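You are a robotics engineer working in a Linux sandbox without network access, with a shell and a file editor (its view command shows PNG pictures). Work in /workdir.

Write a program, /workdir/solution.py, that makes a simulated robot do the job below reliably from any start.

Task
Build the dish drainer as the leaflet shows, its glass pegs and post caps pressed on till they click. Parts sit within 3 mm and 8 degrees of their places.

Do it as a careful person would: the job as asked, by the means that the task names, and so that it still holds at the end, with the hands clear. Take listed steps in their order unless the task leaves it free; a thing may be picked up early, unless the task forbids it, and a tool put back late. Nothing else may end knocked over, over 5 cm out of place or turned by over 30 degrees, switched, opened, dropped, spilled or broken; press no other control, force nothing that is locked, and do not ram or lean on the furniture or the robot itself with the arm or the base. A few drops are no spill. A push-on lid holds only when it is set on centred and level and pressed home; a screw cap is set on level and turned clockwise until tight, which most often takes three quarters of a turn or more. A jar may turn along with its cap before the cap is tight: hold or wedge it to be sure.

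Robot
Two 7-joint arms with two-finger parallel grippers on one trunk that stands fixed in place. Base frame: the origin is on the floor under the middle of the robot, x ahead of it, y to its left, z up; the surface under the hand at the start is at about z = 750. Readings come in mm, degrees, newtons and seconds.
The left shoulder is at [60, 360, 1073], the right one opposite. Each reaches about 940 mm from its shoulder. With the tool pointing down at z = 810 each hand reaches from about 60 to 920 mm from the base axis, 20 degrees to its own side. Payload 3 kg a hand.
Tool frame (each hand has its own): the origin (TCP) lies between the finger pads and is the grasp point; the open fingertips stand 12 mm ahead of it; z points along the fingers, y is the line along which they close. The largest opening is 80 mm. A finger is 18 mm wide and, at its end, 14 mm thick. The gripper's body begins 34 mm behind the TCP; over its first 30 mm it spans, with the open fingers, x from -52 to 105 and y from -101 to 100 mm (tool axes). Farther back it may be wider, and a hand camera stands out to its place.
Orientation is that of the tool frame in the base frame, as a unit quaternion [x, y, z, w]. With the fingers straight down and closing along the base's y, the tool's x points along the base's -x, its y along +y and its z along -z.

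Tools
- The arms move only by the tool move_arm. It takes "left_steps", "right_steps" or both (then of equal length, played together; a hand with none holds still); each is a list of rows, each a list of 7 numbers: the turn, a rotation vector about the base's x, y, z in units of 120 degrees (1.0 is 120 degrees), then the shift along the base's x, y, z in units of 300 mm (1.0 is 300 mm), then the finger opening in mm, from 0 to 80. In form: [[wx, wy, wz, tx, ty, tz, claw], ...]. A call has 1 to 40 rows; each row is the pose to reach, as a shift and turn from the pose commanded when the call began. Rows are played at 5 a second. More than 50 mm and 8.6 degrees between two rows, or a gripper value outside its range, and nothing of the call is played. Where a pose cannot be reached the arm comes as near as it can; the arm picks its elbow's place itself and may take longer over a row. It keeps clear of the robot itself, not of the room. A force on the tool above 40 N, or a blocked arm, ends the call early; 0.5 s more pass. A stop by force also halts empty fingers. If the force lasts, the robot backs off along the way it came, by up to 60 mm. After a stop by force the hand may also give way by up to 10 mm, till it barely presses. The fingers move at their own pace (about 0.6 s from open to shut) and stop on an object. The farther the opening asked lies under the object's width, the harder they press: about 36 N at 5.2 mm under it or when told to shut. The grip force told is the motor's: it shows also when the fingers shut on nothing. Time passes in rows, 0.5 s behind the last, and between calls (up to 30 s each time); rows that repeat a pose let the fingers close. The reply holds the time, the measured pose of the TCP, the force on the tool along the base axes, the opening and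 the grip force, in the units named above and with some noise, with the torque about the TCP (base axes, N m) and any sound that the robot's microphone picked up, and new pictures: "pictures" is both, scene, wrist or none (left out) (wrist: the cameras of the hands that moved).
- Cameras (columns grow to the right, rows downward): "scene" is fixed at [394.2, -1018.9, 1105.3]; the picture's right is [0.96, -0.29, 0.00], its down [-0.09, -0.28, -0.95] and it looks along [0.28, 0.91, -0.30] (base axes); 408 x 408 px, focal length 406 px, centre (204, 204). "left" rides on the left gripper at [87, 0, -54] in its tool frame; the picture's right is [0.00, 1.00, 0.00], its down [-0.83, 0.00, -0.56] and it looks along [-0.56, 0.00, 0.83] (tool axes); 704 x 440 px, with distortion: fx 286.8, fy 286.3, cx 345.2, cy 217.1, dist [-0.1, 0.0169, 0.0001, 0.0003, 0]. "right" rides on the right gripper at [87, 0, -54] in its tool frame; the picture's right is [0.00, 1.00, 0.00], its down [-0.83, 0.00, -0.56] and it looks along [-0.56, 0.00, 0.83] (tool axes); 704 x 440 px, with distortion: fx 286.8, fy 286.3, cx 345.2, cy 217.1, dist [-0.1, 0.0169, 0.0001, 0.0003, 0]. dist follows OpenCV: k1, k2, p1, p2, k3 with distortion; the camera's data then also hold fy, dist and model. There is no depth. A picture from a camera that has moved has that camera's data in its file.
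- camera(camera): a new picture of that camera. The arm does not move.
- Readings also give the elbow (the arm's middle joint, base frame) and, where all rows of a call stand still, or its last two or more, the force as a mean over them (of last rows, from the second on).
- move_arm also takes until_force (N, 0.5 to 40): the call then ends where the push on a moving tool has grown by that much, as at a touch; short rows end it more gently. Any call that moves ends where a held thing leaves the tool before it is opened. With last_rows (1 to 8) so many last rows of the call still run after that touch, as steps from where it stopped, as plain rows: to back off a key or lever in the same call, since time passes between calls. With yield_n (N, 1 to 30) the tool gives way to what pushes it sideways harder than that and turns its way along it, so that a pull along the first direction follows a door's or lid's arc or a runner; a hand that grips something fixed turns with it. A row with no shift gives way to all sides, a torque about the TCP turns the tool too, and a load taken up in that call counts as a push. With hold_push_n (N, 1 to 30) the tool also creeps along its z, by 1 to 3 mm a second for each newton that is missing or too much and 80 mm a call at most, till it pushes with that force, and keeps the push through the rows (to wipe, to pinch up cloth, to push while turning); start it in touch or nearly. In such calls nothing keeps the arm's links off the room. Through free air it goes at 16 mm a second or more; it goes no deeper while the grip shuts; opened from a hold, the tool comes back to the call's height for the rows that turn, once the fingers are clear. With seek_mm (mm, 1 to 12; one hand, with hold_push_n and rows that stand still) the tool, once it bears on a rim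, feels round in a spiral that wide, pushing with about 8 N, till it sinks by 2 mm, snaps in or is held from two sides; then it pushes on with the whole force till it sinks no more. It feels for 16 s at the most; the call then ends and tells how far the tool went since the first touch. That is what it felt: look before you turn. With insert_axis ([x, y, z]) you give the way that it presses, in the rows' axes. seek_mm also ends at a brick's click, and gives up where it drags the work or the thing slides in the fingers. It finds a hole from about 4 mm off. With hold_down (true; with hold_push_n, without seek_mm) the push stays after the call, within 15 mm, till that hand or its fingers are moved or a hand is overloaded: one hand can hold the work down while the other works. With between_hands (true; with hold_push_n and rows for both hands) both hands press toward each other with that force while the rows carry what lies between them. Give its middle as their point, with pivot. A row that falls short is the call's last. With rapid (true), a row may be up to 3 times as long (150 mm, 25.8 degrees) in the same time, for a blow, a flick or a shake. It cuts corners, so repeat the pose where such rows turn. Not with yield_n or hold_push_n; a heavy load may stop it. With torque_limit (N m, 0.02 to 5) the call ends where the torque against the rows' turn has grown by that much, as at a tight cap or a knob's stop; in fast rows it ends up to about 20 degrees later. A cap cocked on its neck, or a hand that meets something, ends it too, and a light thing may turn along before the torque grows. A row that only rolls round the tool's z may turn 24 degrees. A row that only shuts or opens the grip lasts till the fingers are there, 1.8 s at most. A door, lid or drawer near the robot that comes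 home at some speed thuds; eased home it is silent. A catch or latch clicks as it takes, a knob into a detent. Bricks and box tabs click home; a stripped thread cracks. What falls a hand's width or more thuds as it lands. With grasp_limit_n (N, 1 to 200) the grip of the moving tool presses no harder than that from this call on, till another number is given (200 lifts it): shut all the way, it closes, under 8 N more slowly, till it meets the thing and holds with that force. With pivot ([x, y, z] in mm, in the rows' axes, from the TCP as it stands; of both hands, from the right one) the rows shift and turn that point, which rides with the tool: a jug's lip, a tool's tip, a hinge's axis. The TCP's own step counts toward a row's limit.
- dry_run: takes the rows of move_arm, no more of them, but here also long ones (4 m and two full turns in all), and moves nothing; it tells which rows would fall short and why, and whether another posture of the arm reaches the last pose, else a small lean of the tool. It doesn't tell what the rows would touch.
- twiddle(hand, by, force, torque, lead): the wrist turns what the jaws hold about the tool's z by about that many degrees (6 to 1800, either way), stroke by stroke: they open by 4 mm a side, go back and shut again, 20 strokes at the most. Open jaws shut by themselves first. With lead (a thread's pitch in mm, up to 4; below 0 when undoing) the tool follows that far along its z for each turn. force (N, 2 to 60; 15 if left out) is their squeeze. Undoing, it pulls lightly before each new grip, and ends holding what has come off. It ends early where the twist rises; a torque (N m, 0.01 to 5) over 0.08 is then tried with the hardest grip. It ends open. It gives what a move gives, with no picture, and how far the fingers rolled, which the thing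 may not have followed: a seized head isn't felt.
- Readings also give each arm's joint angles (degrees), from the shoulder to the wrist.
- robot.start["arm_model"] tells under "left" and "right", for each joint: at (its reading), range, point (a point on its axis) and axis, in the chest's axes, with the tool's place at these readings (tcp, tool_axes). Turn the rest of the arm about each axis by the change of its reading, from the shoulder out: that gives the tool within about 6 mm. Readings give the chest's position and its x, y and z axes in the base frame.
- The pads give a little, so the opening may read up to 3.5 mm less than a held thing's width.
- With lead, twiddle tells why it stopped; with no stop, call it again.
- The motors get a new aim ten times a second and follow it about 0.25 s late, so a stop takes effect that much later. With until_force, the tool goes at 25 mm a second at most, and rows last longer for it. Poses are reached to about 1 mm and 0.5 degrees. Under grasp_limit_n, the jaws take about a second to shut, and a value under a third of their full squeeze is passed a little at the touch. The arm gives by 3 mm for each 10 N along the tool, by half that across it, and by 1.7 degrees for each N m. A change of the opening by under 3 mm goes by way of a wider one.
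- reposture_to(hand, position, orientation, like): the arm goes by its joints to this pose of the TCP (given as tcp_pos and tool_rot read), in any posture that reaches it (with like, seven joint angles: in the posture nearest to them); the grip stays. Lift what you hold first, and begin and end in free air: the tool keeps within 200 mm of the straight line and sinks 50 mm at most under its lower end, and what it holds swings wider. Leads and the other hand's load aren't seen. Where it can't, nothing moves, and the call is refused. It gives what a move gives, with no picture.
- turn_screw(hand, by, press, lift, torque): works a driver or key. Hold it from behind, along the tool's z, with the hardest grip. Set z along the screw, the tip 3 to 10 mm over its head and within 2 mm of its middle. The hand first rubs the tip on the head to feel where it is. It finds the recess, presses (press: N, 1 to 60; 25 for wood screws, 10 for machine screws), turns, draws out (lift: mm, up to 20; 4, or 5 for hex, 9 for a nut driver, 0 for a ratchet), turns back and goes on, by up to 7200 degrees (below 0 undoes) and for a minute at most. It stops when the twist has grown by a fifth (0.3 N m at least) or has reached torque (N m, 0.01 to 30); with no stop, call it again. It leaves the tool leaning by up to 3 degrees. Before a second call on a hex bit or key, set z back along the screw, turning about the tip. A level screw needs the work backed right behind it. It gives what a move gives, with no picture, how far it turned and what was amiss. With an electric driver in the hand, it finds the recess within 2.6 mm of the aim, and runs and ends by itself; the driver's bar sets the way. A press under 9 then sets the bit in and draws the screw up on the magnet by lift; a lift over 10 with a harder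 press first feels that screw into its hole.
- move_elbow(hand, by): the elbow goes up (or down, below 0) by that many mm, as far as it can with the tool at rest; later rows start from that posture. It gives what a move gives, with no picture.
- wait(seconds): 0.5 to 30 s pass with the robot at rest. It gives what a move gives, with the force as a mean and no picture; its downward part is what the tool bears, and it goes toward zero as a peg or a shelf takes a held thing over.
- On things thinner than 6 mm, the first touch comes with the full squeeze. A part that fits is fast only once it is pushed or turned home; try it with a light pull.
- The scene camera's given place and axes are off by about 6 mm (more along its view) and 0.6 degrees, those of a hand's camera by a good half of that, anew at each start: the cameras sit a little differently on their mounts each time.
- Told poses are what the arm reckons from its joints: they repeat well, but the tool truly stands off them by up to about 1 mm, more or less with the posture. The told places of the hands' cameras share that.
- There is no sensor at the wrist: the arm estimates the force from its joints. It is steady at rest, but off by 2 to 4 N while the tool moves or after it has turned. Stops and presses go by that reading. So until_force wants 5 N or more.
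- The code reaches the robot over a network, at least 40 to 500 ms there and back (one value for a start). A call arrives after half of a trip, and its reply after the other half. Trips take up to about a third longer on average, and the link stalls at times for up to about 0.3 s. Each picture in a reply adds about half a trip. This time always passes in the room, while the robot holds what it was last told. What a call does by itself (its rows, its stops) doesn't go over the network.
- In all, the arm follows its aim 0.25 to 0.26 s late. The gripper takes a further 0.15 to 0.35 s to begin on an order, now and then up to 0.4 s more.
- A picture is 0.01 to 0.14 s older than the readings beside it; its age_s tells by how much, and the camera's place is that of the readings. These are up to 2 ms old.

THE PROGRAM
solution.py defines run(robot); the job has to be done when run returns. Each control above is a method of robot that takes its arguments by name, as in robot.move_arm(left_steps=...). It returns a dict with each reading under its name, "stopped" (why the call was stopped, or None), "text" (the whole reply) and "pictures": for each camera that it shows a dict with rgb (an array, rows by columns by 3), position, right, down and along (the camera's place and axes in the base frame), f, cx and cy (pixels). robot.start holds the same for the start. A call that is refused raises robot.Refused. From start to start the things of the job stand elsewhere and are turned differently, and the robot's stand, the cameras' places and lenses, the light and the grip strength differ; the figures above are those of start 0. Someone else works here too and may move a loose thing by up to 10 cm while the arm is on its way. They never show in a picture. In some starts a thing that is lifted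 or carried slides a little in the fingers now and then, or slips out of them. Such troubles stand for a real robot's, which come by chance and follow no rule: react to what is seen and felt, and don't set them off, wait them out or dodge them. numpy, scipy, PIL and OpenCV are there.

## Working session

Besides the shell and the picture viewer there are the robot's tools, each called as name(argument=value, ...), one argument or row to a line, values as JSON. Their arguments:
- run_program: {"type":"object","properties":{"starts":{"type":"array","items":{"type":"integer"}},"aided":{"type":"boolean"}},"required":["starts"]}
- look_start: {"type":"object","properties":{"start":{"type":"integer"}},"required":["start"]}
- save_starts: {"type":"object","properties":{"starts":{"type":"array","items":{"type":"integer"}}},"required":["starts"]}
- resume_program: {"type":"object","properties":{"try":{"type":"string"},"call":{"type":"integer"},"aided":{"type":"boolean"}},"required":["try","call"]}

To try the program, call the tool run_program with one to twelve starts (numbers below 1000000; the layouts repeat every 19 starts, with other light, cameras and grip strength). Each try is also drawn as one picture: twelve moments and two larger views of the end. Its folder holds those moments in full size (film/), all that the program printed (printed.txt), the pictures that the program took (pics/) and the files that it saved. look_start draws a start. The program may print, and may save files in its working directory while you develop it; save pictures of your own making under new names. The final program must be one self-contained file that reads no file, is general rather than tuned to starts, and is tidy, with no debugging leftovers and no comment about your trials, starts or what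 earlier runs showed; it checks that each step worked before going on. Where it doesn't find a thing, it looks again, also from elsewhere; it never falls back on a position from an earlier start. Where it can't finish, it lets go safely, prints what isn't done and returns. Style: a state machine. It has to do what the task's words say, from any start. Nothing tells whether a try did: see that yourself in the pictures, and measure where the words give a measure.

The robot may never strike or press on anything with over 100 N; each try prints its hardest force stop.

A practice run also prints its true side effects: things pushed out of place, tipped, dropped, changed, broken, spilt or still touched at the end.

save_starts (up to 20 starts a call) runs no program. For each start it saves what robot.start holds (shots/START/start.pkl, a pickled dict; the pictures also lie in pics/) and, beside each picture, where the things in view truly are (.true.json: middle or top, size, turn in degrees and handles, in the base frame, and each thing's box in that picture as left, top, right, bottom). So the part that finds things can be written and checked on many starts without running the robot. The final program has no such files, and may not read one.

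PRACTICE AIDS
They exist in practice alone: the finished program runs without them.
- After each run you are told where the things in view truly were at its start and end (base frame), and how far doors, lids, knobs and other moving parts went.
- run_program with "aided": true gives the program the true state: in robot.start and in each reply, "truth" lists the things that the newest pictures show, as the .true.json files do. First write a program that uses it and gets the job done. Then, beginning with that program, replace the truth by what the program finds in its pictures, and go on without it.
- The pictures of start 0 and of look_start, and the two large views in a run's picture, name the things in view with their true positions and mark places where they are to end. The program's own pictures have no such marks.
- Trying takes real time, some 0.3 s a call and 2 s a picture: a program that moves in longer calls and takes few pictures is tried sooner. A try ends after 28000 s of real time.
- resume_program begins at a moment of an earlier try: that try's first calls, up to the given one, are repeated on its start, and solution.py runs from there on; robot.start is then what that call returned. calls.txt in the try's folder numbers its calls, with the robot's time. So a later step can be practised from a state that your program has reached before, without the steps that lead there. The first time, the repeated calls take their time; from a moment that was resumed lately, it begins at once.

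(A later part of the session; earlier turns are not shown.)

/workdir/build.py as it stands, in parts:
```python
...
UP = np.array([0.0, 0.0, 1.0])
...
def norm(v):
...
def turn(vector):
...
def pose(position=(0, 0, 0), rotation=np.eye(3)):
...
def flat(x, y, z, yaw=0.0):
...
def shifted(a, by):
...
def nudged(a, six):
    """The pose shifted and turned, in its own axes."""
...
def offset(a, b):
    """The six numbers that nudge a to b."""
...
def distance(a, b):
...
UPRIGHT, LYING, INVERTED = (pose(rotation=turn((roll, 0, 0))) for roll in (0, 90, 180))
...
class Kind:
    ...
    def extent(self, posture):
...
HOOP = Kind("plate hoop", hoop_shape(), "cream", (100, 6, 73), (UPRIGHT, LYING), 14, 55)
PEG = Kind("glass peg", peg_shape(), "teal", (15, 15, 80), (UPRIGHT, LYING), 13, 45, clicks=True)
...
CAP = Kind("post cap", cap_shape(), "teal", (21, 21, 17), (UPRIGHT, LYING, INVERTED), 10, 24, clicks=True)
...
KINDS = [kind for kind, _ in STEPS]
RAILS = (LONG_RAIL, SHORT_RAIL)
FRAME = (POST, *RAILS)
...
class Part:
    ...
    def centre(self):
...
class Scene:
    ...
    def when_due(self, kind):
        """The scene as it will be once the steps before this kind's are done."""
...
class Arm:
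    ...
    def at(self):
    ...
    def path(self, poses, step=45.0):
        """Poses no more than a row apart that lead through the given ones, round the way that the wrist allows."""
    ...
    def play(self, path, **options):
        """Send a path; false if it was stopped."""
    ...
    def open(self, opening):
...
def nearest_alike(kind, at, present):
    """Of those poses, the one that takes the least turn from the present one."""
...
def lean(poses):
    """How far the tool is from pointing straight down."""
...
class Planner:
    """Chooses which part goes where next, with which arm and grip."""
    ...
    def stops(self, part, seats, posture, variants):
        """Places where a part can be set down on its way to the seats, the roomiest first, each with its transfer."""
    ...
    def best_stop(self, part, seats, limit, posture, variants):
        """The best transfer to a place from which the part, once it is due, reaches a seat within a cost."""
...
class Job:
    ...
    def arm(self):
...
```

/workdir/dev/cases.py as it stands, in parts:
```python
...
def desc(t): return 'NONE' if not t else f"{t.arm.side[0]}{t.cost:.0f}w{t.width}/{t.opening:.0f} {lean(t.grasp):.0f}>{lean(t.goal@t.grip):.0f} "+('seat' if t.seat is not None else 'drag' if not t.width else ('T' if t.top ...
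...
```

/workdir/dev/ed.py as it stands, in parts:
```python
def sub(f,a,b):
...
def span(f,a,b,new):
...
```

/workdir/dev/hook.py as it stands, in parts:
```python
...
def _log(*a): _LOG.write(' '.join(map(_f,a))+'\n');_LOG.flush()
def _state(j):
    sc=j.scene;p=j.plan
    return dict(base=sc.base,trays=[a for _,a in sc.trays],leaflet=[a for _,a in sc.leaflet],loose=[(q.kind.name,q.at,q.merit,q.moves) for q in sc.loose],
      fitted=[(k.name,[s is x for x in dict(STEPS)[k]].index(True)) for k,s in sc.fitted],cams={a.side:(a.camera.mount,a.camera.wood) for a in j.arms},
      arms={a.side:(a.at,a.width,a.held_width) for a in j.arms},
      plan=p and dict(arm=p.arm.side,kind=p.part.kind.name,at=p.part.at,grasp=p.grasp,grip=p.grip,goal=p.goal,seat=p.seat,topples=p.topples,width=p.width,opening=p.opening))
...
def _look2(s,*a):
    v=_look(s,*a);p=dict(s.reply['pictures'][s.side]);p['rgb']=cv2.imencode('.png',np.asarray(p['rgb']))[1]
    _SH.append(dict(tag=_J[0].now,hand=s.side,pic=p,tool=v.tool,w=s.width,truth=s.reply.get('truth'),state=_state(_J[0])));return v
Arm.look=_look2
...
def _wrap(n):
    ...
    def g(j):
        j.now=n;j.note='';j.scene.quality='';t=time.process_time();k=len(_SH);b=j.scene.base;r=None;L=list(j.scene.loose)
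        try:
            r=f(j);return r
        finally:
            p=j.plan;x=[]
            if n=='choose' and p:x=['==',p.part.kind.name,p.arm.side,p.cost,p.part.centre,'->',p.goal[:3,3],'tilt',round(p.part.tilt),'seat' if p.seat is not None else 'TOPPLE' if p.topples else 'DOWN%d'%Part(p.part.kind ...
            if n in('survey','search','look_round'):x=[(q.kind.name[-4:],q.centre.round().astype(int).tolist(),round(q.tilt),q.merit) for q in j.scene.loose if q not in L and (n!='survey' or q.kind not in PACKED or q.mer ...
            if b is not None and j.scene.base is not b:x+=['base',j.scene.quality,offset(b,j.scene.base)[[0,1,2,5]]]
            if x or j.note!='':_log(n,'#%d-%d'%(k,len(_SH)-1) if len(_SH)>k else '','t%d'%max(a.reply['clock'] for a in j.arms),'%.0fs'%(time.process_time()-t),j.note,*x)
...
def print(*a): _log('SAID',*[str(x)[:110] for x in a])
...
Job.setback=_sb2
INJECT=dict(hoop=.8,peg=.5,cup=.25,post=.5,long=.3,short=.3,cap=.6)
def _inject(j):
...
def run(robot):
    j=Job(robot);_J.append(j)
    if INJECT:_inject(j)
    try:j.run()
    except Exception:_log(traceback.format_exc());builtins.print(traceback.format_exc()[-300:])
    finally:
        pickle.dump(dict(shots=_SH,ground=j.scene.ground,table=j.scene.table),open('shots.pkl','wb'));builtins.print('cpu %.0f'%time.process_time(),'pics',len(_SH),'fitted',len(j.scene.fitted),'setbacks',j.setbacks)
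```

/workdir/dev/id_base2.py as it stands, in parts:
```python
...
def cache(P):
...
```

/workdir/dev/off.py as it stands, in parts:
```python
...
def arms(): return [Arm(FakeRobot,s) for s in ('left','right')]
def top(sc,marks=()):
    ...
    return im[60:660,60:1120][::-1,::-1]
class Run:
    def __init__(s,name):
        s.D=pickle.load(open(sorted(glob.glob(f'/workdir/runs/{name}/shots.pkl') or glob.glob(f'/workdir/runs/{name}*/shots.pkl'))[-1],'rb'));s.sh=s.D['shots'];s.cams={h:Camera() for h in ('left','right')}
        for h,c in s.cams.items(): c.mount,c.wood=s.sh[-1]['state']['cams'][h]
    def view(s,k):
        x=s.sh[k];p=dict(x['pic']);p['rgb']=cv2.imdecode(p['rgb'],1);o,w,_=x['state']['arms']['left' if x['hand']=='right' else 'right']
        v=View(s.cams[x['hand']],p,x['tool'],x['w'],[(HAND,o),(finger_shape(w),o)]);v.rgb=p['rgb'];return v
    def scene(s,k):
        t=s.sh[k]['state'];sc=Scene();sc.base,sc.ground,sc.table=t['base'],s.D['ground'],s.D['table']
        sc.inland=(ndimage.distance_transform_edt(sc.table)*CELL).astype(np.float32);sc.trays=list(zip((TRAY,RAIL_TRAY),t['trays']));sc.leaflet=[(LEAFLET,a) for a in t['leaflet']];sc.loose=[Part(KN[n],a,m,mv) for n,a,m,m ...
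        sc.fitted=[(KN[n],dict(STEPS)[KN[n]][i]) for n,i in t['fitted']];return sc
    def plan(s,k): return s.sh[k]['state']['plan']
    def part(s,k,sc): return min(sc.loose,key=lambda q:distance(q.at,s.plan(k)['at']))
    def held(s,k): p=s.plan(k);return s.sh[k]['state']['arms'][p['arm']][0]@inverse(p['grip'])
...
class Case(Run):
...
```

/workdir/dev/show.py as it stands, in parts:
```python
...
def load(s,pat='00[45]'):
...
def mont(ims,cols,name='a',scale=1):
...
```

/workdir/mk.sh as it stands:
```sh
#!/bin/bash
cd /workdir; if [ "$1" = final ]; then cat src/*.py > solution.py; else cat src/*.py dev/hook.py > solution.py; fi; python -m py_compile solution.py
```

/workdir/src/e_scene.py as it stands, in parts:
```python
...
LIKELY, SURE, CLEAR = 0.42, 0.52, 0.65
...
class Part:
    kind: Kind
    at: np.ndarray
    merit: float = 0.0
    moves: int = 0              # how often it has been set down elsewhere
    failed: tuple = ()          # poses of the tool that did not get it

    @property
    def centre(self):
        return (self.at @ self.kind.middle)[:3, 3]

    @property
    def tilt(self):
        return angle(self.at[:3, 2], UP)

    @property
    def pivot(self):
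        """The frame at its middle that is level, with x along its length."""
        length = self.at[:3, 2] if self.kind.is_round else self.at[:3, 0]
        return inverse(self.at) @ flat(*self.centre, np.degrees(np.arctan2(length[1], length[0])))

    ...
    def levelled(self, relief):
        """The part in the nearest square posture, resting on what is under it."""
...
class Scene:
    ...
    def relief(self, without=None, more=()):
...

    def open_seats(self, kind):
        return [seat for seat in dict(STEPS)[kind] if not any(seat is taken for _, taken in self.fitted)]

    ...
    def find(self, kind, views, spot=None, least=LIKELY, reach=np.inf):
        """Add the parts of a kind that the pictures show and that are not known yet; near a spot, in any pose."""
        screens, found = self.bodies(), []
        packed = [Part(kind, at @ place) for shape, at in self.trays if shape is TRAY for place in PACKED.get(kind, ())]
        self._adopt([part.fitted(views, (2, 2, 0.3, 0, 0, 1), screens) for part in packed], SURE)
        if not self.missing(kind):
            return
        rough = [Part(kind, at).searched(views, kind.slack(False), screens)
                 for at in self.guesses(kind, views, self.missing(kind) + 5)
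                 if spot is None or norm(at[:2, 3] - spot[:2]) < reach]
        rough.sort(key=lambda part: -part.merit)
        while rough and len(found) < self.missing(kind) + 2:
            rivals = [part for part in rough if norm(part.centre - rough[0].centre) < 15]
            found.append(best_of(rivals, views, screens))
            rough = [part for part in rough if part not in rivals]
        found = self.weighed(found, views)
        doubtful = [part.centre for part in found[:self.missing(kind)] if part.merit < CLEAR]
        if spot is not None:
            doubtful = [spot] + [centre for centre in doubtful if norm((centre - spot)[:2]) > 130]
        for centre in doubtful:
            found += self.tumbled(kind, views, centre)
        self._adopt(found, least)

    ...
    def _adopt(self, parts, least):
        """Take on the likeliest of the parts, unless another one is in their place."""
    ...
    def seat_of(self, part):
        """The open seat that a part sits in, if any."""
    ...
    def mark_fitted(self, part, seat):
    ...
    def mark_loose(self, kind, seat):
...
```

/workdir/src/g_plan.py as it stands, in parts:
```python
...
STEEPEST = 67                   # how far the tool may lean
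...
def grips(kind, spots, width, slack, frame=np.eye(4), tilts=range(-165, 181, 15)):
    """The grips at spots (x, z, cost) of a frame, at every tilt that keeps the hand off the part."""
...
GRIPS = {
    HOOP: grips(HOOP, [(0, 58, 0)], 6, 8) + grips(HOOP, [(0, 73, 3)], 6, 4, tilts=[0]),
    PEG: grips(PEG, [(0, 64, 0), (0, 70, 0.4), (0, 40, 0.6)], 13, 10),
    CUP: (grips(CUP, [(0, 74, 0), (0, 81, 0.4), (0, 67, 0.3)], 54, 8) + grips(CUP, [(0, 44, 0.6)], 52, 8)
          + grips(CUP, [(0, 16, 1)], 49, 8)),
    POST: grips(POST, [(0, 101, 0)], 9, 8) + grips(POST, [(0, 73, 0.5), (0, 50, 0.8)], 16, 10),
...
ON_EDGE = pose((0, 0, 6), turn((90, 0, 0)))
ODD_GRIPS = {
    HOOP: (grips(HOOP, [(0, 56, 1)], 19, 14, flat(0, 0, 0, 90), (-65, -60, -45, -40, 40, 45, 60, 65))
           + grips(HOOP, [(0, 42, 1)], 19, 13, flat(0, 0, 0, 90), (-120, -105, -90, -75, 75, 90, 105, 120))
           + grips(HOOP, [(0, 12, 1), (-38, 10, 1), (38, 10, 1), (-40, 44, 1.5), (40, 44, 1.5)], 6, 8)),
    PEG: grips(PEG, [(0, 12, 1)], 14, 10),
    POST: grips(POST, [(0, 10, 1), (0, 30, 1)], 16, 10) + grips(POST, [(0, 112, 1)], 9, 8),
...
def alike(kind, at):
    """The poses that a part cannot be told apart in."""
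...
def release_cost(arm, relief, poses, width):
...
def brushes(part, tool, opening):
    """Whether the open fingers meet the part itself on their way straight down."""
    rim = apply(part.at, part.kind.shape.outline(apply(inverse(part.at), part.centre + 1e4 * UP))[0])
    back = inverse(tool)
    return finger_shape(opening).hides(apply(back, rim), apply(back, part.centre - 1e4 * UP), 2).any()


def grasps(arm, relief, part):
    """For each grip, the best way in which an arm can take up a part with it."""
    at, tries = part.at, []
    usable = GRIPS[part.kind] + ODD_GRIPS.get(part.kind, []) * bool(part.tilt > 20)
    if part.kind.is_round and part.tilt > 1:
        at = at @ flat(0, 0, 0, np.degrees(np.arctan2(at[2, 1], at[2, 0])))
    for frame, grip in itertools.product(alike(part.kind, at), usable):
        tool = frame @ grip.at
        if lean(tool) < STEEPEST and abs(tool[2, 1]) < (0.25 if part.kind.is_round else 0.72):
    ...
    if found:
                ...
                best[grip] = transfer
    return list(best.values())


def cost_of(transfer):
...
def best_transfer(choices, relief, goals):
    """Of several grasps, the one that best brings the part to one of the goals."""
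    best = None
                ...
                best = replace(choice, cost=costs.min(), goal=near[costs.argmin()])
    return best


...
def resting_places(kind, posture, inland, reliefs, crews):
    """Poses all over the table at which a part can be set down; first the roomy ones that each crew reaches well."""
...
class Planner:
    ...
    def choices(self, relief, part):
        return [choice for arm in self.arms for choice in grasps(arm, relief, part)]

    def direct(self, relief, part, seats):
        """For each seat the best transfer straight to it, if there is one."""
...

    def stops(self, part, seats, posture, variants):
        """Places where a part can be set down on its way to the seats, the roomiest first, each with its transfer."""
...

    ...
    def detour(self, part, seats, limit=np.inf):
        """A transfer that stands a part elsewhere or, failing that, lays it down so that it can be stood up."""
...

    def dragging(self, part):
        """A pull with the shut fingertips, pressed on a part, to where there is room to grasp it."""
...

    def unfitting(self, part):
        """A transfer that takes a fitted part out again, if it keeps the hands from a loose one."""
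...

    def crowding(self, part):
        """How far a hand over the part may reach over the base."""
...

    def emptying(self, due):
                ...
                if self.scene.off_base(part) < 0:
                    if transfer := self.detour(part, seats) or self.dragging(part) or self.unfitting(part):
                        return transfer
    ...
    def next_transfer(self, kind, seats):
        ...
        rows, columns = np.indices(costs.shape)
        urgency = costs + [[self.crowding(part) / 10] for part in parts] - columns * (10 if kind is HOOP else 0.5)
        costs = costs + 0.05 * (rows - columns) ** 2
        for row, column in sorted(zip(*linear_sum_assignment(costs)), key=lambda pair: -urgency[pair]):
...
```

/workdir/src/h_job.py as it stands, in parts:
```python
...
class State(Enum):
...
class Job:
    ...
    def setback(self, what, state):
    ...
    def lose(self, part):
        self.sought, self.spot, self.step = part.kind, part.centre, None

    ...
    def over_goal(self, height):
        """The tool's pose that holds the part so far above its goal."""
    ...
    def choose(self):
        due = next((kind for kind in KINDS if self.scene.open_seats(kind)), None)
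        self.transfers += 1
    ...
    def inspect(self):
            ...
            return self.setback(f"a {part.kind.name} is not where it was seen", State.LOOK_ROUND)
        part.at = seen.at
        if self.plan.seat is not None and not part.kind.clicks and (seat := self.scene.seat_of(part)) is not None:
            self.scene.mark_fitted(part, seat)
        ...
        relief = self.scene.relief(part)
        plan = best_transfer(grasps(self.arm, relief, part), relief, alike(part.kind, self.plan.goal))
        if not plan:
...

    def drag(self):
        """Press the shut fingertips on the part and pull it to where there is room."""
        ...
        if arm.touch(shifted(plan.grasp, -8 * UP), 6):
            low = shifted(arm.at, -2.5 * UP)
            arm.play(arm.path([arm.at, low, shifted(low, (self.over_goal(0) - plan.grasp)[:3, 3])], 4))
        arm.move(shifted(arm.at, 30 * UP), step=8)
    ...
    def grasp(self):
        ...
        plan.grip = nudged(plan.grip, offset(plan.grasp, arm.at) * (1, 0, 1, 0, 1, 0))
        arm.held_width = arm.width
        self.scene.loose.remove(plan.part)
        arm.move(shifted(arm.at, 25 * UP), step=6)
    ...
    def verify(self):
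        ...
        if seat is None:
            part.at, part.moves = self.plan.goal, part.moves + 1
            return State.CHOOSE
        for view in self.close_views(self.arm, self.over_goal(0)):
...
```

```bash
cd /workdir/runs && sed -n '37,66p' 015_start101/log.txt | cut -c1-170; echo; sed -n '23,45p' 015_start104/log.txt | cut -c1-170
```

```text
SAID Setback: the plate hoop slipped out of the fingers
look_round #38-41 t364 8s  (hoop (603 193 771) 86 0.85) missing (0 0 0 0 0 0 0) base (0.73 0.85 0.76 0.84) [0.2 -0.3 -0.2 0.1]
choose  t364 2s  == plate hoop left 0 [603.4 192.5 771.2] -> [551.2 173.6 768.9] tilt 86 DRAG lean 0 0
inspect #42-43 t381 1s (0.88 [-0.1 -0.1 -0.3 -0.4 -0.1 0.1])
look_round #44-47 t406 7s  (hoop (561 189 752) 91 0.78) missing (0 0 0 0 0 0 0) base (0.78 0.85 0.87 0.91) [0.1 -0.0 -0.2 0.0]
choose  t406 2s  == plate hoop left 1.58 [617.5 297.7 794.4] -> [707.9 22.6 760.1] tilt 0 seat lean 15 15
inspect #48-49 t423 1s (0.77 [0.2 -0.2 0.0 0.0 0.0 0.1])
grasp #50-50 t433 0s (0.83)
align #51-51 t446 0s (0.83 0.80 [-3.8 14.1 0.1]) base (0.81) [-0.4 0.2 0.5 -0.1]
insert  t453 0s (True [-0.4 0.2 -0.9 0.2 -0.1 0.1] )
verify #52-52 t460 0s (0.68 [-0.6 0.1 0.0 -0.1 0.6 0.3]) base (0.81) [0.0 0.1 -0.1 0.0]
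choose  t460 1s  == plate hoop left 0 [560.8 189.2 752.4] -> [516.6 158.2 752.8] tilt 91 DRAG lean 0 0
inspect #53-54 t468 1s (0.76 [0.8 0.6 -0.4 0.0 -0.0 -0.0])
look_round #55-58 t491 6s  missing (1 0 0 0 0 0 0) base (0.62 0.86 0.88 0.85) [0.4 -0.2 -0.4 0.1]
search #59-74 t577 22s  (hoop (868 25 787) 34 0.47) missing (0 0 0 0 0 0 0) base (0.85 0.81 0.85 0.81) [-0.3 -0.3 0.1 -0.0]
choose  t577 3s  == plate hoop right 0 [868.5 24.8 787.1] -> [826.5 -20.3 756.8] tilt 34 DRAG lean 25 25
SAID Setback: a plate hoop is not where it was seen
inspect #75-76 t601 1s (0.46 [-12.5 -1.6 -8.2 -5.5 19.2 0.1])
look_round #77-77 t605 0s  missing (1 0 0 0 0 0 0)
SAID A plate hoop was not found.
search #78-93 t687 19s  missing (1 0 0 0 0 0 0) base (0.83 0.82 0.85 0.80) [-0.2 0.2 0.1 -0.0]
SAID Setback: no plate hoop is at hand
search #94-109 t777 20s  (hoop (747 120 802) 112 0.42) missing (0 0 0 0 0 0 0) base (0.88 0.82 0.85 0.79) [0.2 -0.2 -0.0 0.0]
choose  t777 1s  == plate hoop left 7.85 [746.7 120.4 802.4] -> [575.0 52.5 750.0] tilt 112 DOWN0 lean 53 60
SAID Setback: a plate hoop is not where it was seen
inspect #110-111 t799 1s (0.39 [-20.2 -10.1 0.0 -3.2 26.8 -17.9]) base (0.66 0.71) [0.0 0.9 -0.3 0.1]
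look_round #112-115 t814 8s  (hoop (536 189 757) 90 0.65) missing (0 0 0 0 0 0 0) base (0.85 0.80 0.84 0.90) [-0.2 -0.5 0.4 -0.1]
choose  t814 15s  == plate hoop left 13.18 [535.6 189.4 756.6] -> [545.0 -119.0 763.0] tilt 90 DOWN89 lean 15 15
inspect #116-117 t846 1s (0.73 [-1.0 -4.4 -0.8 -0.8 0.3 -0.1])
grasp #118-118 t861 0s (0.73)

SAID Setback: the plate hoop slipped out of the fingers
look_round #25-28 t217 8s  (hoop (568 221 766) 105 0.85) missing (0 0 0 0 0 0 0) base (0.81 0.77 0.82 0.82) [0.2 0.3 0.2 0.0]
choose  t217 2s  == plate hoop left 0 [567.7 220.9 765.6] -> [569.9 201.3 774.7] tilt 105 DRAG lean 0 0
inspect #29-30 t232 1s (0.87 [0.3 0.4 0.0 0.2 0.1 0.1])
look_round #31-34 t255 8s  (hoop (581 228 764) 104 0.82) missing (0 0 0 0 0 0 0) base (0.86 0.83 0.79 0.83) [0.1 0.0 0.0 -0.0]
choose  t255 2s  == plate hoop left 0 [581.0 227.7 764.3] -> [588.2 197.0 773.1] tilt 104 DRAG lean 0 0
inspect #35-36 t275 1s (0.81 [0.5 -0.5 -0.8 -0.2 0.0 -0.0])
   ! left 283.80 None stopped in row 5 (left hand): the force on the tool passed its limit at 40 N (the readings are from after the stop); the commanded (619.30 192.20 78
look_round #37-40 t299 8s  (hoop (587 226 765) 105 0.80) missing (0 0 0 0 0 0 0) base (0.86 0.80 0.76 0.81) [-0.1 0.1 0.0 0.0]
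choose  t299 13s  == plate hoop left 14.41 [586.5 225.8 764.5] -> [802.3 -29.2 830.0] tilt 105 TOPPLE lean 1 42
SAID Setback: a plate hoop lies otherwise than it seemed
inspect #41-42 t325 1s (0.76 [0.3 -0.0 0.6 -0.2 -0.0 0.1])
choose  t325 1s  == plate hoop left 0 [586.5 226.5 764.4] -> [594.6 203.4 774.0] tilt 105 DRAG lean 0 0
inspect #43-44 t336 1s (0.84 [0.0 -0.3 -1.4 0.2 0.2 -0.1])
look_round #45-48 t361 8s  (hoop (609 237 766) 98 0.81) missing (0 0 0 0 0 0 0) base (0.85 0.79 0.78 0.80) [0.1 -0.0 0.0 0.0]
choose  t361 14s  == plate hoop left 12.86 [609.3 236.5 765.8] -> [798.4 -22.5 817.5] tilt 98 TOPPLE lean 22 25
inspect #49-50 t392 1s (0.85 [0.5 -0.1 -0.6 -0.1 0.2 0.1])
grasp #51-51 t402 0s (0.75)
set_down #52-52 t414 0s (0.66 0.73 [-0.8 0.5 -7.3] -5.01)
look_round #53-55 t426 6s  (hoop (792 -21 753) 90 0.84) missing (0 0 0 0 0 0 0) base (0.79 0.83 0.71) [0.1 0.2 0.1 0.0]
choose  t426 2s  == plate hoop right 6.80 [792.1 -21.0 752.6] -> [522.5 -397.5 750.0] tilt 90 DOWN0 lean 25 65
inspect #56-57 t445 1s (0.80 [-0.7 0.0 -0.5 0.2 -0.3 -0.1])
grasp #58-58 t455 0s (0.73)
```

```bash
cd /workdir/dev && export OMP_NUM_THREADS=1 && cat > e.py <<'E'
from ed import *
sub('src/g_plan.py','''flat(0, 0, 0, 90), (-120, -105, -90, -75, 75, 90, 105, 120))
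''','''flat(0, 0, 0, 90), (*range(-135, -44, 15), *range(45, 136, 15)))
           + grips(HOOP, [(-25, 0, 1.5), (25, 0, 1.5)], 19, 13, shifted(ON_EDGE, 3.5 * UP), FROM_EITHER_FACE)
           + grips(HOOP, [(-21, 0, 2.5), (21, 0, 2.5)], 7, 12, shifted(ON_EDGE, 62.5 * UP), FROM_EITHER_FACE)
           + [grip for side in (-1, 1) for grip in grips(HOOP, [(0, 0, 2)], 6, 12, pose((40.7 * side, 0, 40),
              turn((0, 90 - 9 * side, 0)) @ ON_EDGE[:3, :3]), FROM_EITHER_FACE)]
''')
sub('src/g_plan.py','ODD_GRIPS = {','FROM_EITHER_FACE = (*range(-45, 46, 15), *range(135, 226, 15))\nODD_GRIPS = {')
span('src/g_plan.py','    def unfitting','    def crowding','''    def making_room(self, part, most):
        """A transfer that takes away a neighbour, fitted or not, if no more than so many keep the hands from a part."""
        scene, trial, blockers = self.scene, copy.copy(self.scene), []
        locked = (PEG, CAP, *FRAME) if any(kind is CAP for kind, _ in scene.fitted) else (PEG,)
        trial.loose, trial.fitted = [], [(kind, seat) for kind, seat in scene.fitted if kind in locked]
        if not self.choices(trial.relief(), part):
            return None
        movable = {Part(kind, scene.base @ seat): seat for kind, seat in scene.fitted if kind not in locked}
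        movable |= {other: None for other in scene.loose if other is not part}
        for other in sorted(movable, key=lambda other: -norm(other.centre - part.centre)):
            trial.loose.append(other)
            if norm(other.centre - part.centre) < 300 and not self.choices(trial.relief(), part):
                blockers.append(trial.loose.pop())
        if not 0 < len(blockers) <= most:
            return None
        other, seat = blockers[-1], movable[blockers[-1]]
        if seat is None:
            seats = sorted(scene.open_seats(other.kind), key=lambda place: -distance(scene.base @ place, part.at))
            ways = self.direct(scene.relief(other), other, seats) if other.kind is part.kind is scene.due else []
            return next(filter(None, ways), None) or self.detour(other, seats)
        rails = [entry for entry in scene.fitted if entry[0] in RAILS]
        kind, seat = rails[-1] if rails and other.kind in FRAME else (other.kind, seat)
        transfer = self.detour(scene.mark_loose(kind, seat), [seat])
        if not transfer:
            scene.mark_fitted(scene.loose[-1], seat)
        return transfer

    def freeing(self, part):
        """A step toward getting at a part that no hand can take up."""
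        return self.making_room(part, 1 + part.moves) or self.dragging(part) or self.making_room(part, np.inf)

''')
sub('src/g_plan.py','self.detour(part, seats) or self.dragging(part) or self.unfitting(part)','self.detour(part, seats) or self.freeing(part)')
sub('src/g_plan.py','or self.dragging(part) or self.unfitting(part)','or self.freeing(part)')
sub('src/g_plan.py','''        urgency = costs + [[self.crowding(part) / 10] for part in parts] - columns * (10 if kind is HOOP else 0.5)
''','''        urgency = costs - columns * (10 if kind is HOOP else 0.5)
        urgency = urgency + [[self.crowding(part) / 10 + 100 * (part.tilt > 20)] for part in parts]
''')
sub('src/e_scene.py','''    def open_seats(''','''    @property
    def due(self):
        """The kind of part whose turn it is."""
        return next((kind for kind in KINDS if self.open_seats(kind)), None)

    def open_seats(''')
sub('src/h_job.py','due = next((kind for kind in KINDS if self.scene.open_seats(kind)), None)','due = self.scene.due')
E
python e.py; python cases.py plan hoop;python t.py | tr -d "'" | sed 's/, /,/g'
```

```text
12 15_100_107 hoop t108 NONE 49s | 15_100_115 hoop t90 l17w6/22 45>45 L 25s | 15_100_26 hoop t46 l5w6/22 1>46 U 1s | 15_101_38 hoop t86 UNFIT l2w6/22 15>15 seat 3s | 15_102_39 hoop t8 l3w6/22 0>0 seat 0s | 15_103_11 hoop t0 l0w6/22 0>0 seat 0s | 15_104_25 hoop t104 r11w6/22 1>15 L 19s | 15_104_53 hoop t90 r12w19/35 15>15 L 27s | 15_105_15 hoop t0 r2w6/22 0>0 seat 0s | 15_108_20 hoop t22 r6w6/38 6>0 seat 0s | 15_110_34 hoop t39 r14w6/38 35>44 TL 30s | 15_111_16 hoop t90 l3w19/28 50>40 U 1s
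100_26 32 [(l,1.0,19,35,[0,0,56],1,-4),(l,1.2,19,35,[0,0,56],6,-4),(l,1.6,19,35,[0,0,42],1,-2),(l,2.1,19,35,[0,0,56],14,-4),(l,2.3,19,35,[0,0,56],19,-4)]
101_38 0 []
104_25 10 [(l,3.4,6,22,[-41,8,38],1,4),(l,4.5,6,22,[-41,8,38],1,4),(l,5.0,6,22,[-41,9,37],14,4),(l,5.1,6,22,[-41,10,37],16,3),(l,5.1,6,22,[-41,10,37],16,3)]
110_34 3 [(r,6.8,6,22,[41,0,40],35,1),(r,6.8,6,22,[41,0,40],35,1),(l,7.6,6,22,[41,0,40],35,1)]
100_115 14 [(l,4.5,19,35,[0,12,56],25,1),(l,5.1,19,35,[0,11,42],15,4),(l,5.1,19,35,[0,11,42],15,4),(l,5.3,19,35,[0,12,56],30,1),(l,6.0,19,35,[0,12,42],30,4)]
```

```bash
cd /workdir/dev && export OMP_NUM_THREADS=1 && sed -i 's/part.centre - 1e4 \* UP), 2).any()/part.centre - 1e4 * UP), 0.9).any()/' ../src/g_plan.py && python cases.py plan 100_107 100_115; time timeout 550 python drops.py 0 16 v
```

```text
2 15_100_107 hoop t108 NONE 52s | 15_100_115 hoop t90 l8w19/35 25>65 U 3s
Still running in the background as job /tmp/bash_jobs.1000/f42f65edf410 (pid 6555).
```

```bash
cd /workdir/dev && export OMP_NUM_THREADS=1 && pkill -f drops.py; cat > t.py <<'E'
from off import *
from cases import desc
import cProfile,pstats
n='100_107'
C=Case('015_'+n);p=Part(HOOP,pickle.load(open(f'cache/found_015_{n}.pkl','rb')));sc=C.sc;sc.loose.append(p);P=Planner(sc,arms());seats=sc.open_seats(HOOP)
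ch=sorted(P.choices(sc.relief(p),p),key=cost_of);print(n,len(ch),[(c.arm.side[0],round(float(c.cost),1),c.width,c.opening,c.grip[:3,3].round().astype(int).tolist(),round(float(lean(c.grasp)))) for c in ch[:8]])
later=sc.relief(p);marks=[]
def go():
  for stop,first in itertools.islice(P.stops(p,seats,LYING,lowered),10):
    t0=time.time();c=P.choices(later,stop);b=P.best_stop(stop,seats,np.inf,UPRIGHT,alike);marks.append(stop.centre)
    print(stop.centre[:2].round(),round(np.degrees(np.arctan2(stop.at[1,2],stop.at[0,2]))),desc(first),len(c),max([round(float(lean(x.grasp))) for x in c]+[0]),desc(b),round(time.time()-t0,1))
pr=cProfile.Profile();pr.runcall(go);pstats.Stats(pr).sort_stats('cumtime').print_stats(14)
mont([top(sc,marks+[p.centre])],1,scale=.6)
E
python t.py | grep -v '^$' | cut -c1-150 | sed 's/  */ /g'
```

```text
100_107 16 [('l', 1.6, 19, 35, [0, -2, 41], 3), ('l', 2.4, 19, 35, [0, -3, 41], 12), ('l', 3.2, 19, 35, [0, -7, 40], 18), ('l', 3.3, 19, 35, [0, -7, 4
[568. 330.] -90 l6w6/22 3>15 L 15 30 NONE 0.6
[425. 540.] 0 l10w7/23 1>0 L 4 0 NONE 0.5
[440. 532.] -90 l6w19/35 18>0 L 2 15 NONE 0.4
[440. 532.] 90 l6w19/35 3>15 L 4 15 NONE 0.4
[432. 540.] 150 l9w6/22 18>0 L 7 15 NONE 0.5
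[440. 540.] 60 l6w19/35 18>0 L 0 0 NONE 0.3
[440. 540.] 120 l9w6/22 3>15 L 1 15 NONE 0.4
[440. 540.] -120 l4w19/35 18>0 L 3 15 NONE 0.4
[732. 195.] 0 l3w19/35 3>15 L 20 30 NONE 0.5
[732. 195.] 180 l3w19/35 3>15 L 15 30 NONE 0.5
 1965324 function calls (1965296 primitive calls) in 4.899 seconds
 Ordered by: cumulative time
 List reduced from 277 to 14 due to restriction <14>
 ncalls tottime percall cumtime percall filename:lineno(function)
 1 0.002 0.002 4.902 4.902 /workdir/dev/t.py:8(go)
 21 0.004 0.000 3.579 0.170 /workdir/build.py:1840(stops)
 10 0.020 0.002 3.556 0.356 /workdir/build.py:1853(best_stop)
 21 0.008 0.000 2.108 0.100 /workdir/build.py:1831(choices)
 42 0.191 0.005 2.099 0.050 /workdir/build.py:1677(grasps)
 32 0.000 0.000 1.349 0.042 /workdir/build.py:1085(relief)
 32 0.003 0.000 1.348 0.042 /workdir/build.py:929(__init__)
 1726 0.085 0.000 1.192 0.001 /workdir/build.py:939(_raise)
 2982 0.273 0.000 0.910 0.000 /workdir/build.py:116(crossing)
 10 0.269 0.027 0.888 0.089 /workdir/build.py:1796(resting_places)
 21663 0.739 0.000 0.739 0.000 {method 'reduce' of 'numpy.ufunc' objects}
 1308 0.089 0.000 0.684 0.001 /workdir/build.py:955(depth)
 198 0.006 0.000 0.593 0.003 /workdir/build.py:1639(hand_cost)
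 1308 0.023 0.000 0.573 0.000 /workdir/build.py:946(height)
```

View /workdir/view/a.png

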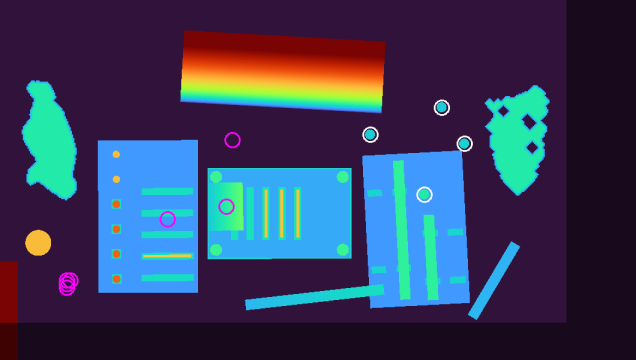

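```bash
cd /workdir/dev && export OMP_NUM_THREADS=1 && cat > e.py <<'E'
from ed import *
sub('src/g_plan.py','''def grasps(arm, relief, part):''','''def grasps(arm, relief, part, usable=None):''')
sub('src/g_plan.py','''    usable = GRIPS[part.kind] + ODD_GRIPS.get(part.kind, []) * bool(part.tilt > 20)
''','''    if usable is None:
        usable = GRIPS[part.kind] + ODD_GRIPS.get(part.kind, []) * bool(part.tilt > 20)
''')
sub('src/g_plan.py','    return list(best.values())\n','    return best\n')
sub('src/g_plan.py','for choice in grasps(arm, relief, part)]','for choice in grasps(arm, relief, part).values()]')
sub('src/h_job.py','grasps(self.arm, relief, part), relief','grasps(self.arm, relief, part).values(), relief')
span('src/g_plan.py','    def stops(','    def dragging','''    def takers(self, seats):
        """The arms that reach one of the seats well."""
        spans = {arm: min(arm.span(*(self.scene.base @ seat)[:2, 3]) for seat in seats) for arm in self.arms}
        return [arm for arm in self.arms if spans[arm] <= max(min(spans.values()), 720)]

    def righting(self, kind, seats, relief):
        """A function that tells what it costs to get a lying part upright, in a seat or on the table."""
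        places = resting_places(kind, UPRIGHT, self.scene.inland, [relief], [self.takers(seats)])
        goals = [(0, [self.scene.base @ seat for seat in seats]), (self.DETOUR, places[:10 if kind.is_round else 120])]
        tolls = {arm: {} for arm in self.arms}
        for arm, grip, (toll, poses) in itertools.product(self.arms, GRIPS[kind] + ODD_GRIPS.get(kind, []), goals):
            if poses and 90 - STEEPEST < lean(grip.at) < STEEPEST:
                tools = np.concatenate([alike(kind, at) for at in poses]) @ grip.at
                toll += release_cost(arm, relief, tools, grip.width).min()
                if toll < tolls[arm].get(grip, np.inf):
                    tolls[arm][grip] = toll
        return lambda part: min((choice.cost + tolls[arm][grip] for arm in self.arms
                                 for grip, choice in grasps(arm, relief, part, tolls[arm]).items()), default=np.inf)

    def detour(self, part, seats, limit=np.inf):
        """The best transfer to a place from which the part, once it is due, reaches a seat within a cost.
        It stands the part there or, failing that, lays it down so that it can be stood up."""
        kind, best = part.kind, None
        now, later = self.scene.relief(part), self.scene.when_due(kind).relief(part)
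        choices = sorted(self.choices(now, part), key=cost_of)
        if not choices:
            return None
        crews = {choice.arm for choice in choices if choice.cost < choices[0].cost + 1.5}, self.takers(seats)
        postures = (UPRIGHT,) if kind in RAILS else (UPRIGHT, LYING)
        ways = list(zip(postures, (alike, lowered)))
        ways += [(posture, toppling) for posture in postures if kind.extent(posture)[2] < 25]
        righting = cache(lambda: self.righting(kind, seats, later))
        for posture, variants in ways if part.tilt > 20 else ways[:1]:
            for weighed, place in enumerate(resting_places(kind, posture, self.scene.inland, (now, later), crews)):
                if posture is LYING:
                    onward = righting()(Part(kind, place))
                    first = onward < min(limit, cost_of(best) - 1) and best_transfer(choices, now, variants(kind, place))
                else:
                    first = best_transfer(choices, now, variants(kind, place))
                    onward = first and min(map(cost_of, self.direct(later, Part(kind, place), seats)))
                if first and onward < limit and first.cost / 3 + onward < cost_of(best):
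                    best = replace(first, cost=first.cost / 3 + onward, topples=variants is toppling)
                if cost_of(best) < (1 + self.DETOUR + weighed / 20 if posture is LYING else 1 + weighed / 5):
                    break
            if best:
                break
        return best

''')
E
python e.py; sed -i 's/R=Pool(2).map(one,\(.*\),1)/R=[];[R.append(x) or open("cache\/drops.log","a").write(x[4]+" %.0fs\\n"%x[3]) for x in Pool(2).imap(one,\1)]/' drops.py; time timeout 500 python cases.py plan hoop post peg
```

```text
32 15_100_107 hoop t108 l15w19/35 12>25 TL 6s | 15_100_115 hoop t90 l8w19/35 25>65 U 1s | 15_100_26 hoop t46 l5w6/22 1>46 U 1s | 15_101_137  peg t53 r3w13/29 23>30 seat 0s | 15_101_224  cap t0 r0w21/37 0>0 seat 1s | 15_101_38 hoop t86 UNFIT l2w6/22 15>15 seat 2s | 15_102_39 hoop t8 l3w6/22 0>0 seat 0s | 15_102_51  peg t92 l2w13/29 62>30 U 2s | 15_102_91 post t90 r9w16/32 0>1 L 2s | 15_103_11 hoop t0 l0w6/22 0>0 seat 0s | 15_103_40  peg t1 l1w13/29 0>0 seat 0s | 15_103_67 post t90 l9w16/32 0>1 L 2s | 15_104_100 post t0 l0w9/25 0>0 seat 0s | 15_104_25 hoop t104 r16w6/22 1>15 L 3s | 15_104_53 hoop t90 r7w19/35 25>65 U 1s | 15_104_83  peg t1 l0w13/29 1>0 seat 0s | 15_105_132  cap t0 r1w21/37 0>0 seat 0s | 15_105_15 hoop t0 r2w6/22 0>0 seat 0s | 15_105_52  peg t0 l0w13/29 0>0 seat 0s | 15_106_241  peg t85 l9w14/30 20>15 L 2s | 15_106_392 post t90 l11w9/25 0>0 L 3s | 15_106_415 post t90 l3w9/25 45>45 U 2s | 15_106_431 post t90 l3w9/18 30>60 U 2s | 15_106_456 post t89 l4w16/32 29>60 U 1s | 15_106_463 post t90 UNFIT l1w6/22 0>0 U 2s | 15_107_59  peg t104 l14w14/30 1>15 L 3s | 15_108_20 hoop t22 r5w6/22 6>0 seat 0s | 15_108_79  peg t0 r0w13/29 0>0 seat 0s | 15_110_149  cap t82 NONE 3s | 15_110_34 hoop t39 r14w6/22 35>44 TL 4s | 15_111_127  cap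 t0 r5w21/37 30>30 seat 0s | 15_111_16 hoop t90 l3w19/35 50>40 U 1s
real	0m31.104s
user	0m56.457s
sys	0m1.941s
```

```bash
cd /workdir/dev && export OMP_NUM_THREADS=1 && cat > e.py <<'E'
from ed import *
sub('src/e_scene.py','''did not get it
''','''did not get it
    origin: np.ndarray = None   # where it was lost, while it is doubtful that this is it
''')
sub('src/e_scene.py','''        self._adopt(found, least)''','''        self._adopt([replace(part, origin=spot if part.merit < CLEAR else None) for part in found], least)''')
sub('src/h_job.py','''        self.sought, self.spot, self.step = part.kind, part.centre, None''','''        self.sought, self.spot, self.step = part.kind, part.centre if part.origin is None else part.origin, None''')
span('src/h_job.py','''        part.at = seen.at
''','    def drag(','''        before, part.at = part.at, nearest_alike(part.kind, seen.at, part.at)
        if self.plan.seat is not None and not part.kind.clicks and (seat := self.scene.seat_of(part)) is not None:
            self.scene.mark_fitted(part, seat)
            return State.CHOOSE
        relief, change = self.scene.relief(part), offset(before @ self.plan.grip, part.at @ self.plan.grip)
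        choices = grasps(self.arm, relief, part).values() if self.plan.width else []
        if plan := best_transfer(choices, relief, alike(part.kind, self.plan.goal)):
            self.plan = replace(plan, seat=self.plan.seat, topples=self.plan.topples)
        elif norm(change[:3]) < 3 and norm(change[3:]) < 5:
            self.plan.grasp = nudged(self.plan.grasp, change)
        else:
            return self.setback(f"a {part.kind.name} lies otherwise than it seemed", State.CHOOSE)
        return State.GRASP if self.plan.width else State.DRAG

''')
sub('src/h_job.py','''            low = shifted(arm.at, -2.5 * UP)
            arm.play(arm.path([arm.at, low, shifted(low, (self.over_goal(0) - plan.grasp)[:3, 3])], 4))''','''            low = shifted(arm.at, -2.5 * UP)
            arm.play(arm.path([arm.at, low, shifted(low, (self.over_goal(0) - plan.grasp)[:3, 3])], 4), until_force=20)''')
sub('src/h_job.py','''            part.at, part.moves = self.plan.goal, part.moves + 1
''','''            part.at, part.moves = Part(part.kind, self.plan.goal).levelled(self.scene.relief(part)).at, part.moves + 1
''')
sub('src/h_job.py','''        arm.held_width = arm.width
''','''        arm.held_width, plan.part.origin = arm.width, None
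''')
# hook
sub('dev/hook.py',"_SH.append(dict(tag=_J[0].now,hand=s.side,pic=p,tool=v.tool,w=s.width,truth=s.reply.get('truth'),state=_state(_J[0])));return v","_SH.append(0);pickle.dump(dict(tag=_J[0].now,hand=s.side,pic=p,tool=v.tool,w=s.width,truth=s.reply.get('truth'),state=_state(_J[0])),_SF);_SF.flush();return v")
sub('dev/hook.py',"_SH=[];","import resource\n_SF=open('shots.pkl','wb');_SH=[];")
sub('dev/hook.py',"return dict(base=sc.base,","return dict(sought=j.sought and j.sought.name,spot=j.spot,base=sc.base,")
sub('dev/hook.py',"""            r=f(j);return r
""","""            if n=='choose' and max(a.reply['clock'] for a in j.arms)>TCAP:_log('SAID TIMECAP');return State.FINISH
            r=f(j)
            if n=='survey':pickle.dump(dict(ground=j.scene.ground,table=j.scene.table),_SF)
            return r
""")
sub('dev/hook.py',"pickle.dump(dict(shots=_SH,ground=j.scene.ground,table=j.scene.table),open('shots.pkl','wb'));builtins.print(","_SF.close();builtins.print('rss',resource.getrusage(0).ru_maxrss//1024,")
sub('dev/hook.py',"INJECT=dict(hoop=.8,peg=.5,cup=.25,post=.5,long=.3,short=.3,cap=.6)","INJECT={};TCAP=2200")
sub('dev/off.py',"s.D=pickle.load(open(sorted(glob.glob(f'/workdir/runs/{name}/shots.pkl') or glob.glob(f'/workdir/runs/{name}*/shots.pkl'))[-1],'rb'));","s.D=loadrun(name);")
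sub('dev/off.py',"class Run:","""def loadrun(name):
    f=open(sorted(glob.glob(f'/workdir/runs/{name}/shots.pkl') or glob.glob(f'/workdir/runs/{name}*/shots.pkl'))[-1],'rb');D=dict(shots=[])
    while True:
        try:x=pickle.load(f)
        except Exception:return D
        if 'tag' in x:D['shots'].append(x)
        else:D.update(x)
class Run:""")
E
python e.py; cd ..; ./mk.sh; cd dev; time timeout 570 python plan.py
```

```text
0: | r1 r4 l4[hoop 492,-15] r3 r4 r5 | l1 l0 | l0 | r4 l2 l0 l0 | r2 r1 | r3 r0 | r6/30>30 r3 r2 r0 12s
1: | l2 l5 l5 l5 l5 | l1 l0 | l0 | l2 l0 l0 l0 | r3 r1 | r4[rail 620,-225] l3 r0 | l3 r0 r3 r0 28s
2: | r7[cap 582,-480 L] l2 l5 l2 l5 l5 | l2 l3 | l1 | l4/30>30 l1 l0 l0 | r1 r1 | r1 r10[rail 658,-270] l6[rail 552,450] l4 | r6/45>45 r6/30>30 r2 r0 24s
3: | l6/30>30 r6 r5 l2 l6 | l0 l1 | l0 | l5/30>30 l2 l0 l0 | r1 r2 | r15[rail 575,-142] l7[rail 755,292] l5 r0 | r5/30>30 r4 r0 r0 17s
4: | r2 l2 r4 r5 l5 | l1 l0 | l0 | l2 l0 l0 l0 | r2 r1 | r1 r0 | r0[cap 592,-444 L] r9[cap 508,-240 L] r7/30>60 r0 r1 r1 22s
5: | l2 l5 l4 l4 l4 | l1 l0 | l5/30>30 | l0 l0 l0 l0 | r1 l1 | r3 r0 | r3 l2 r1 r0 20s
6: | r1[rail 635,-442] r1[cap 598,-398] r3/30>30[cap 718,-300] l2 l5 l5 l5 l5 | l1 l0 | r0 | l3 l0 l0 l0 | l5 r0 | r4 r0 | r1[cap 515,45] l1 r2 r2 r0 30s
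7: | l3[rail 822,375] r2[cap 680,-255] l1 l4 l3 l4 l4 | l1 l0 | l0 | l1 l0 l0 l0 | r1 l2 | l1 r1 | l6 r2 r0 r0 21s
8: | l2 l4 l4 l4 l4 | l1 l0 | l2 | l2 l0 l0 l0 | l1 l1 | l4 r1 | l6/30>30 r4/30>30[cap 522,-98] r2 l2 r0 37s
9: | r1[cap 582,-382] l2 l5 l5 l5 l5 | l1 l0 | l0 | l0 l0 l0 l0 | l1 r1 | l1 r1 | r2 l3 r2 r0 23s
10: | r2[rail 815,-338] r2 r4 l2 r4 r5 | l1 l0 | l0 | r4 l2 l0 l0 | r1 r1 | r2 r0 | r3 r1 r1 r0 15s
11: | l8/34>4[cup 522,90 L] r3[rail 628,-338] l2[cap 522,-75] l1 l4 l4 l4 l4 | l0 l1 | l7/60>30 | l1 l0 l0 l0 | l2 r2 | l1 r0 | l2 r7/30>30 l0 r4 35s
12: | l7[cup 478,225 L] r4[rail 815,-142] l2[cap 545,-180] r1[cap 650,-202] l1 l2 l4 l4 l4 | l1 l0 | l6/60>30 | l0 l0 l0 l0 | r3 l1 | l7 r0 | l0 r3 l1 r0 33s
13: | r1[cap 620,-480] l2 r5 l5 l5 l5 | l1 l0 | r0 | l3 l0 l0 l0 | r3 r1 | r2 r0 | r4 r1 r0 r0 24s
14: | r1[cap 628,-435] l2 l5 l5 l5 l5 | l1 l0 | l1 | l2 l0 l0 l0 | r3 r2 | r1 r0 | r5/30>30 r6/45>45[cap 508,-202] l2 r2 r0 26s
15: | r0[cap 582,-480] r1[cap 642,-480] l2 l5 l5 l5 l5 | l1 l0 | l2 | l4/30>30 l0 l0 l0 | r4 r1 | r2 r0 | r4 r14/45>47[cap 522,-488 L] r2/45>23[cap 515,105] l3 r0 r0 60s
16: | l3 l5 l5 l5 l5 | l0 l1 | l0 | l4/30>30 l1 l0 l0 | r3 r1 | l5 r0 | l2 r7/30>30 r1 r0 43s
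17: | l3 l5 l5 l5 l5 | l1 l0 | l0 | l2 l1 l0 l0 | r0[rail 599,-143] r7 r1 | r3 r2 | r3 r1 r0 r0 30s
18: | l1[cap 612,608] l4[rail 830,458] r6[cap 522,-330 L] l1 l4 l4 l4 l4 | l1 l0 | l0 | l0 l0 l0 l0 | r1 l2 | l0 r0 | r6/45>45 r3 r3 l0 48s
real	4m53.312s
user	8m40.426s
sys	0m23.847s
```

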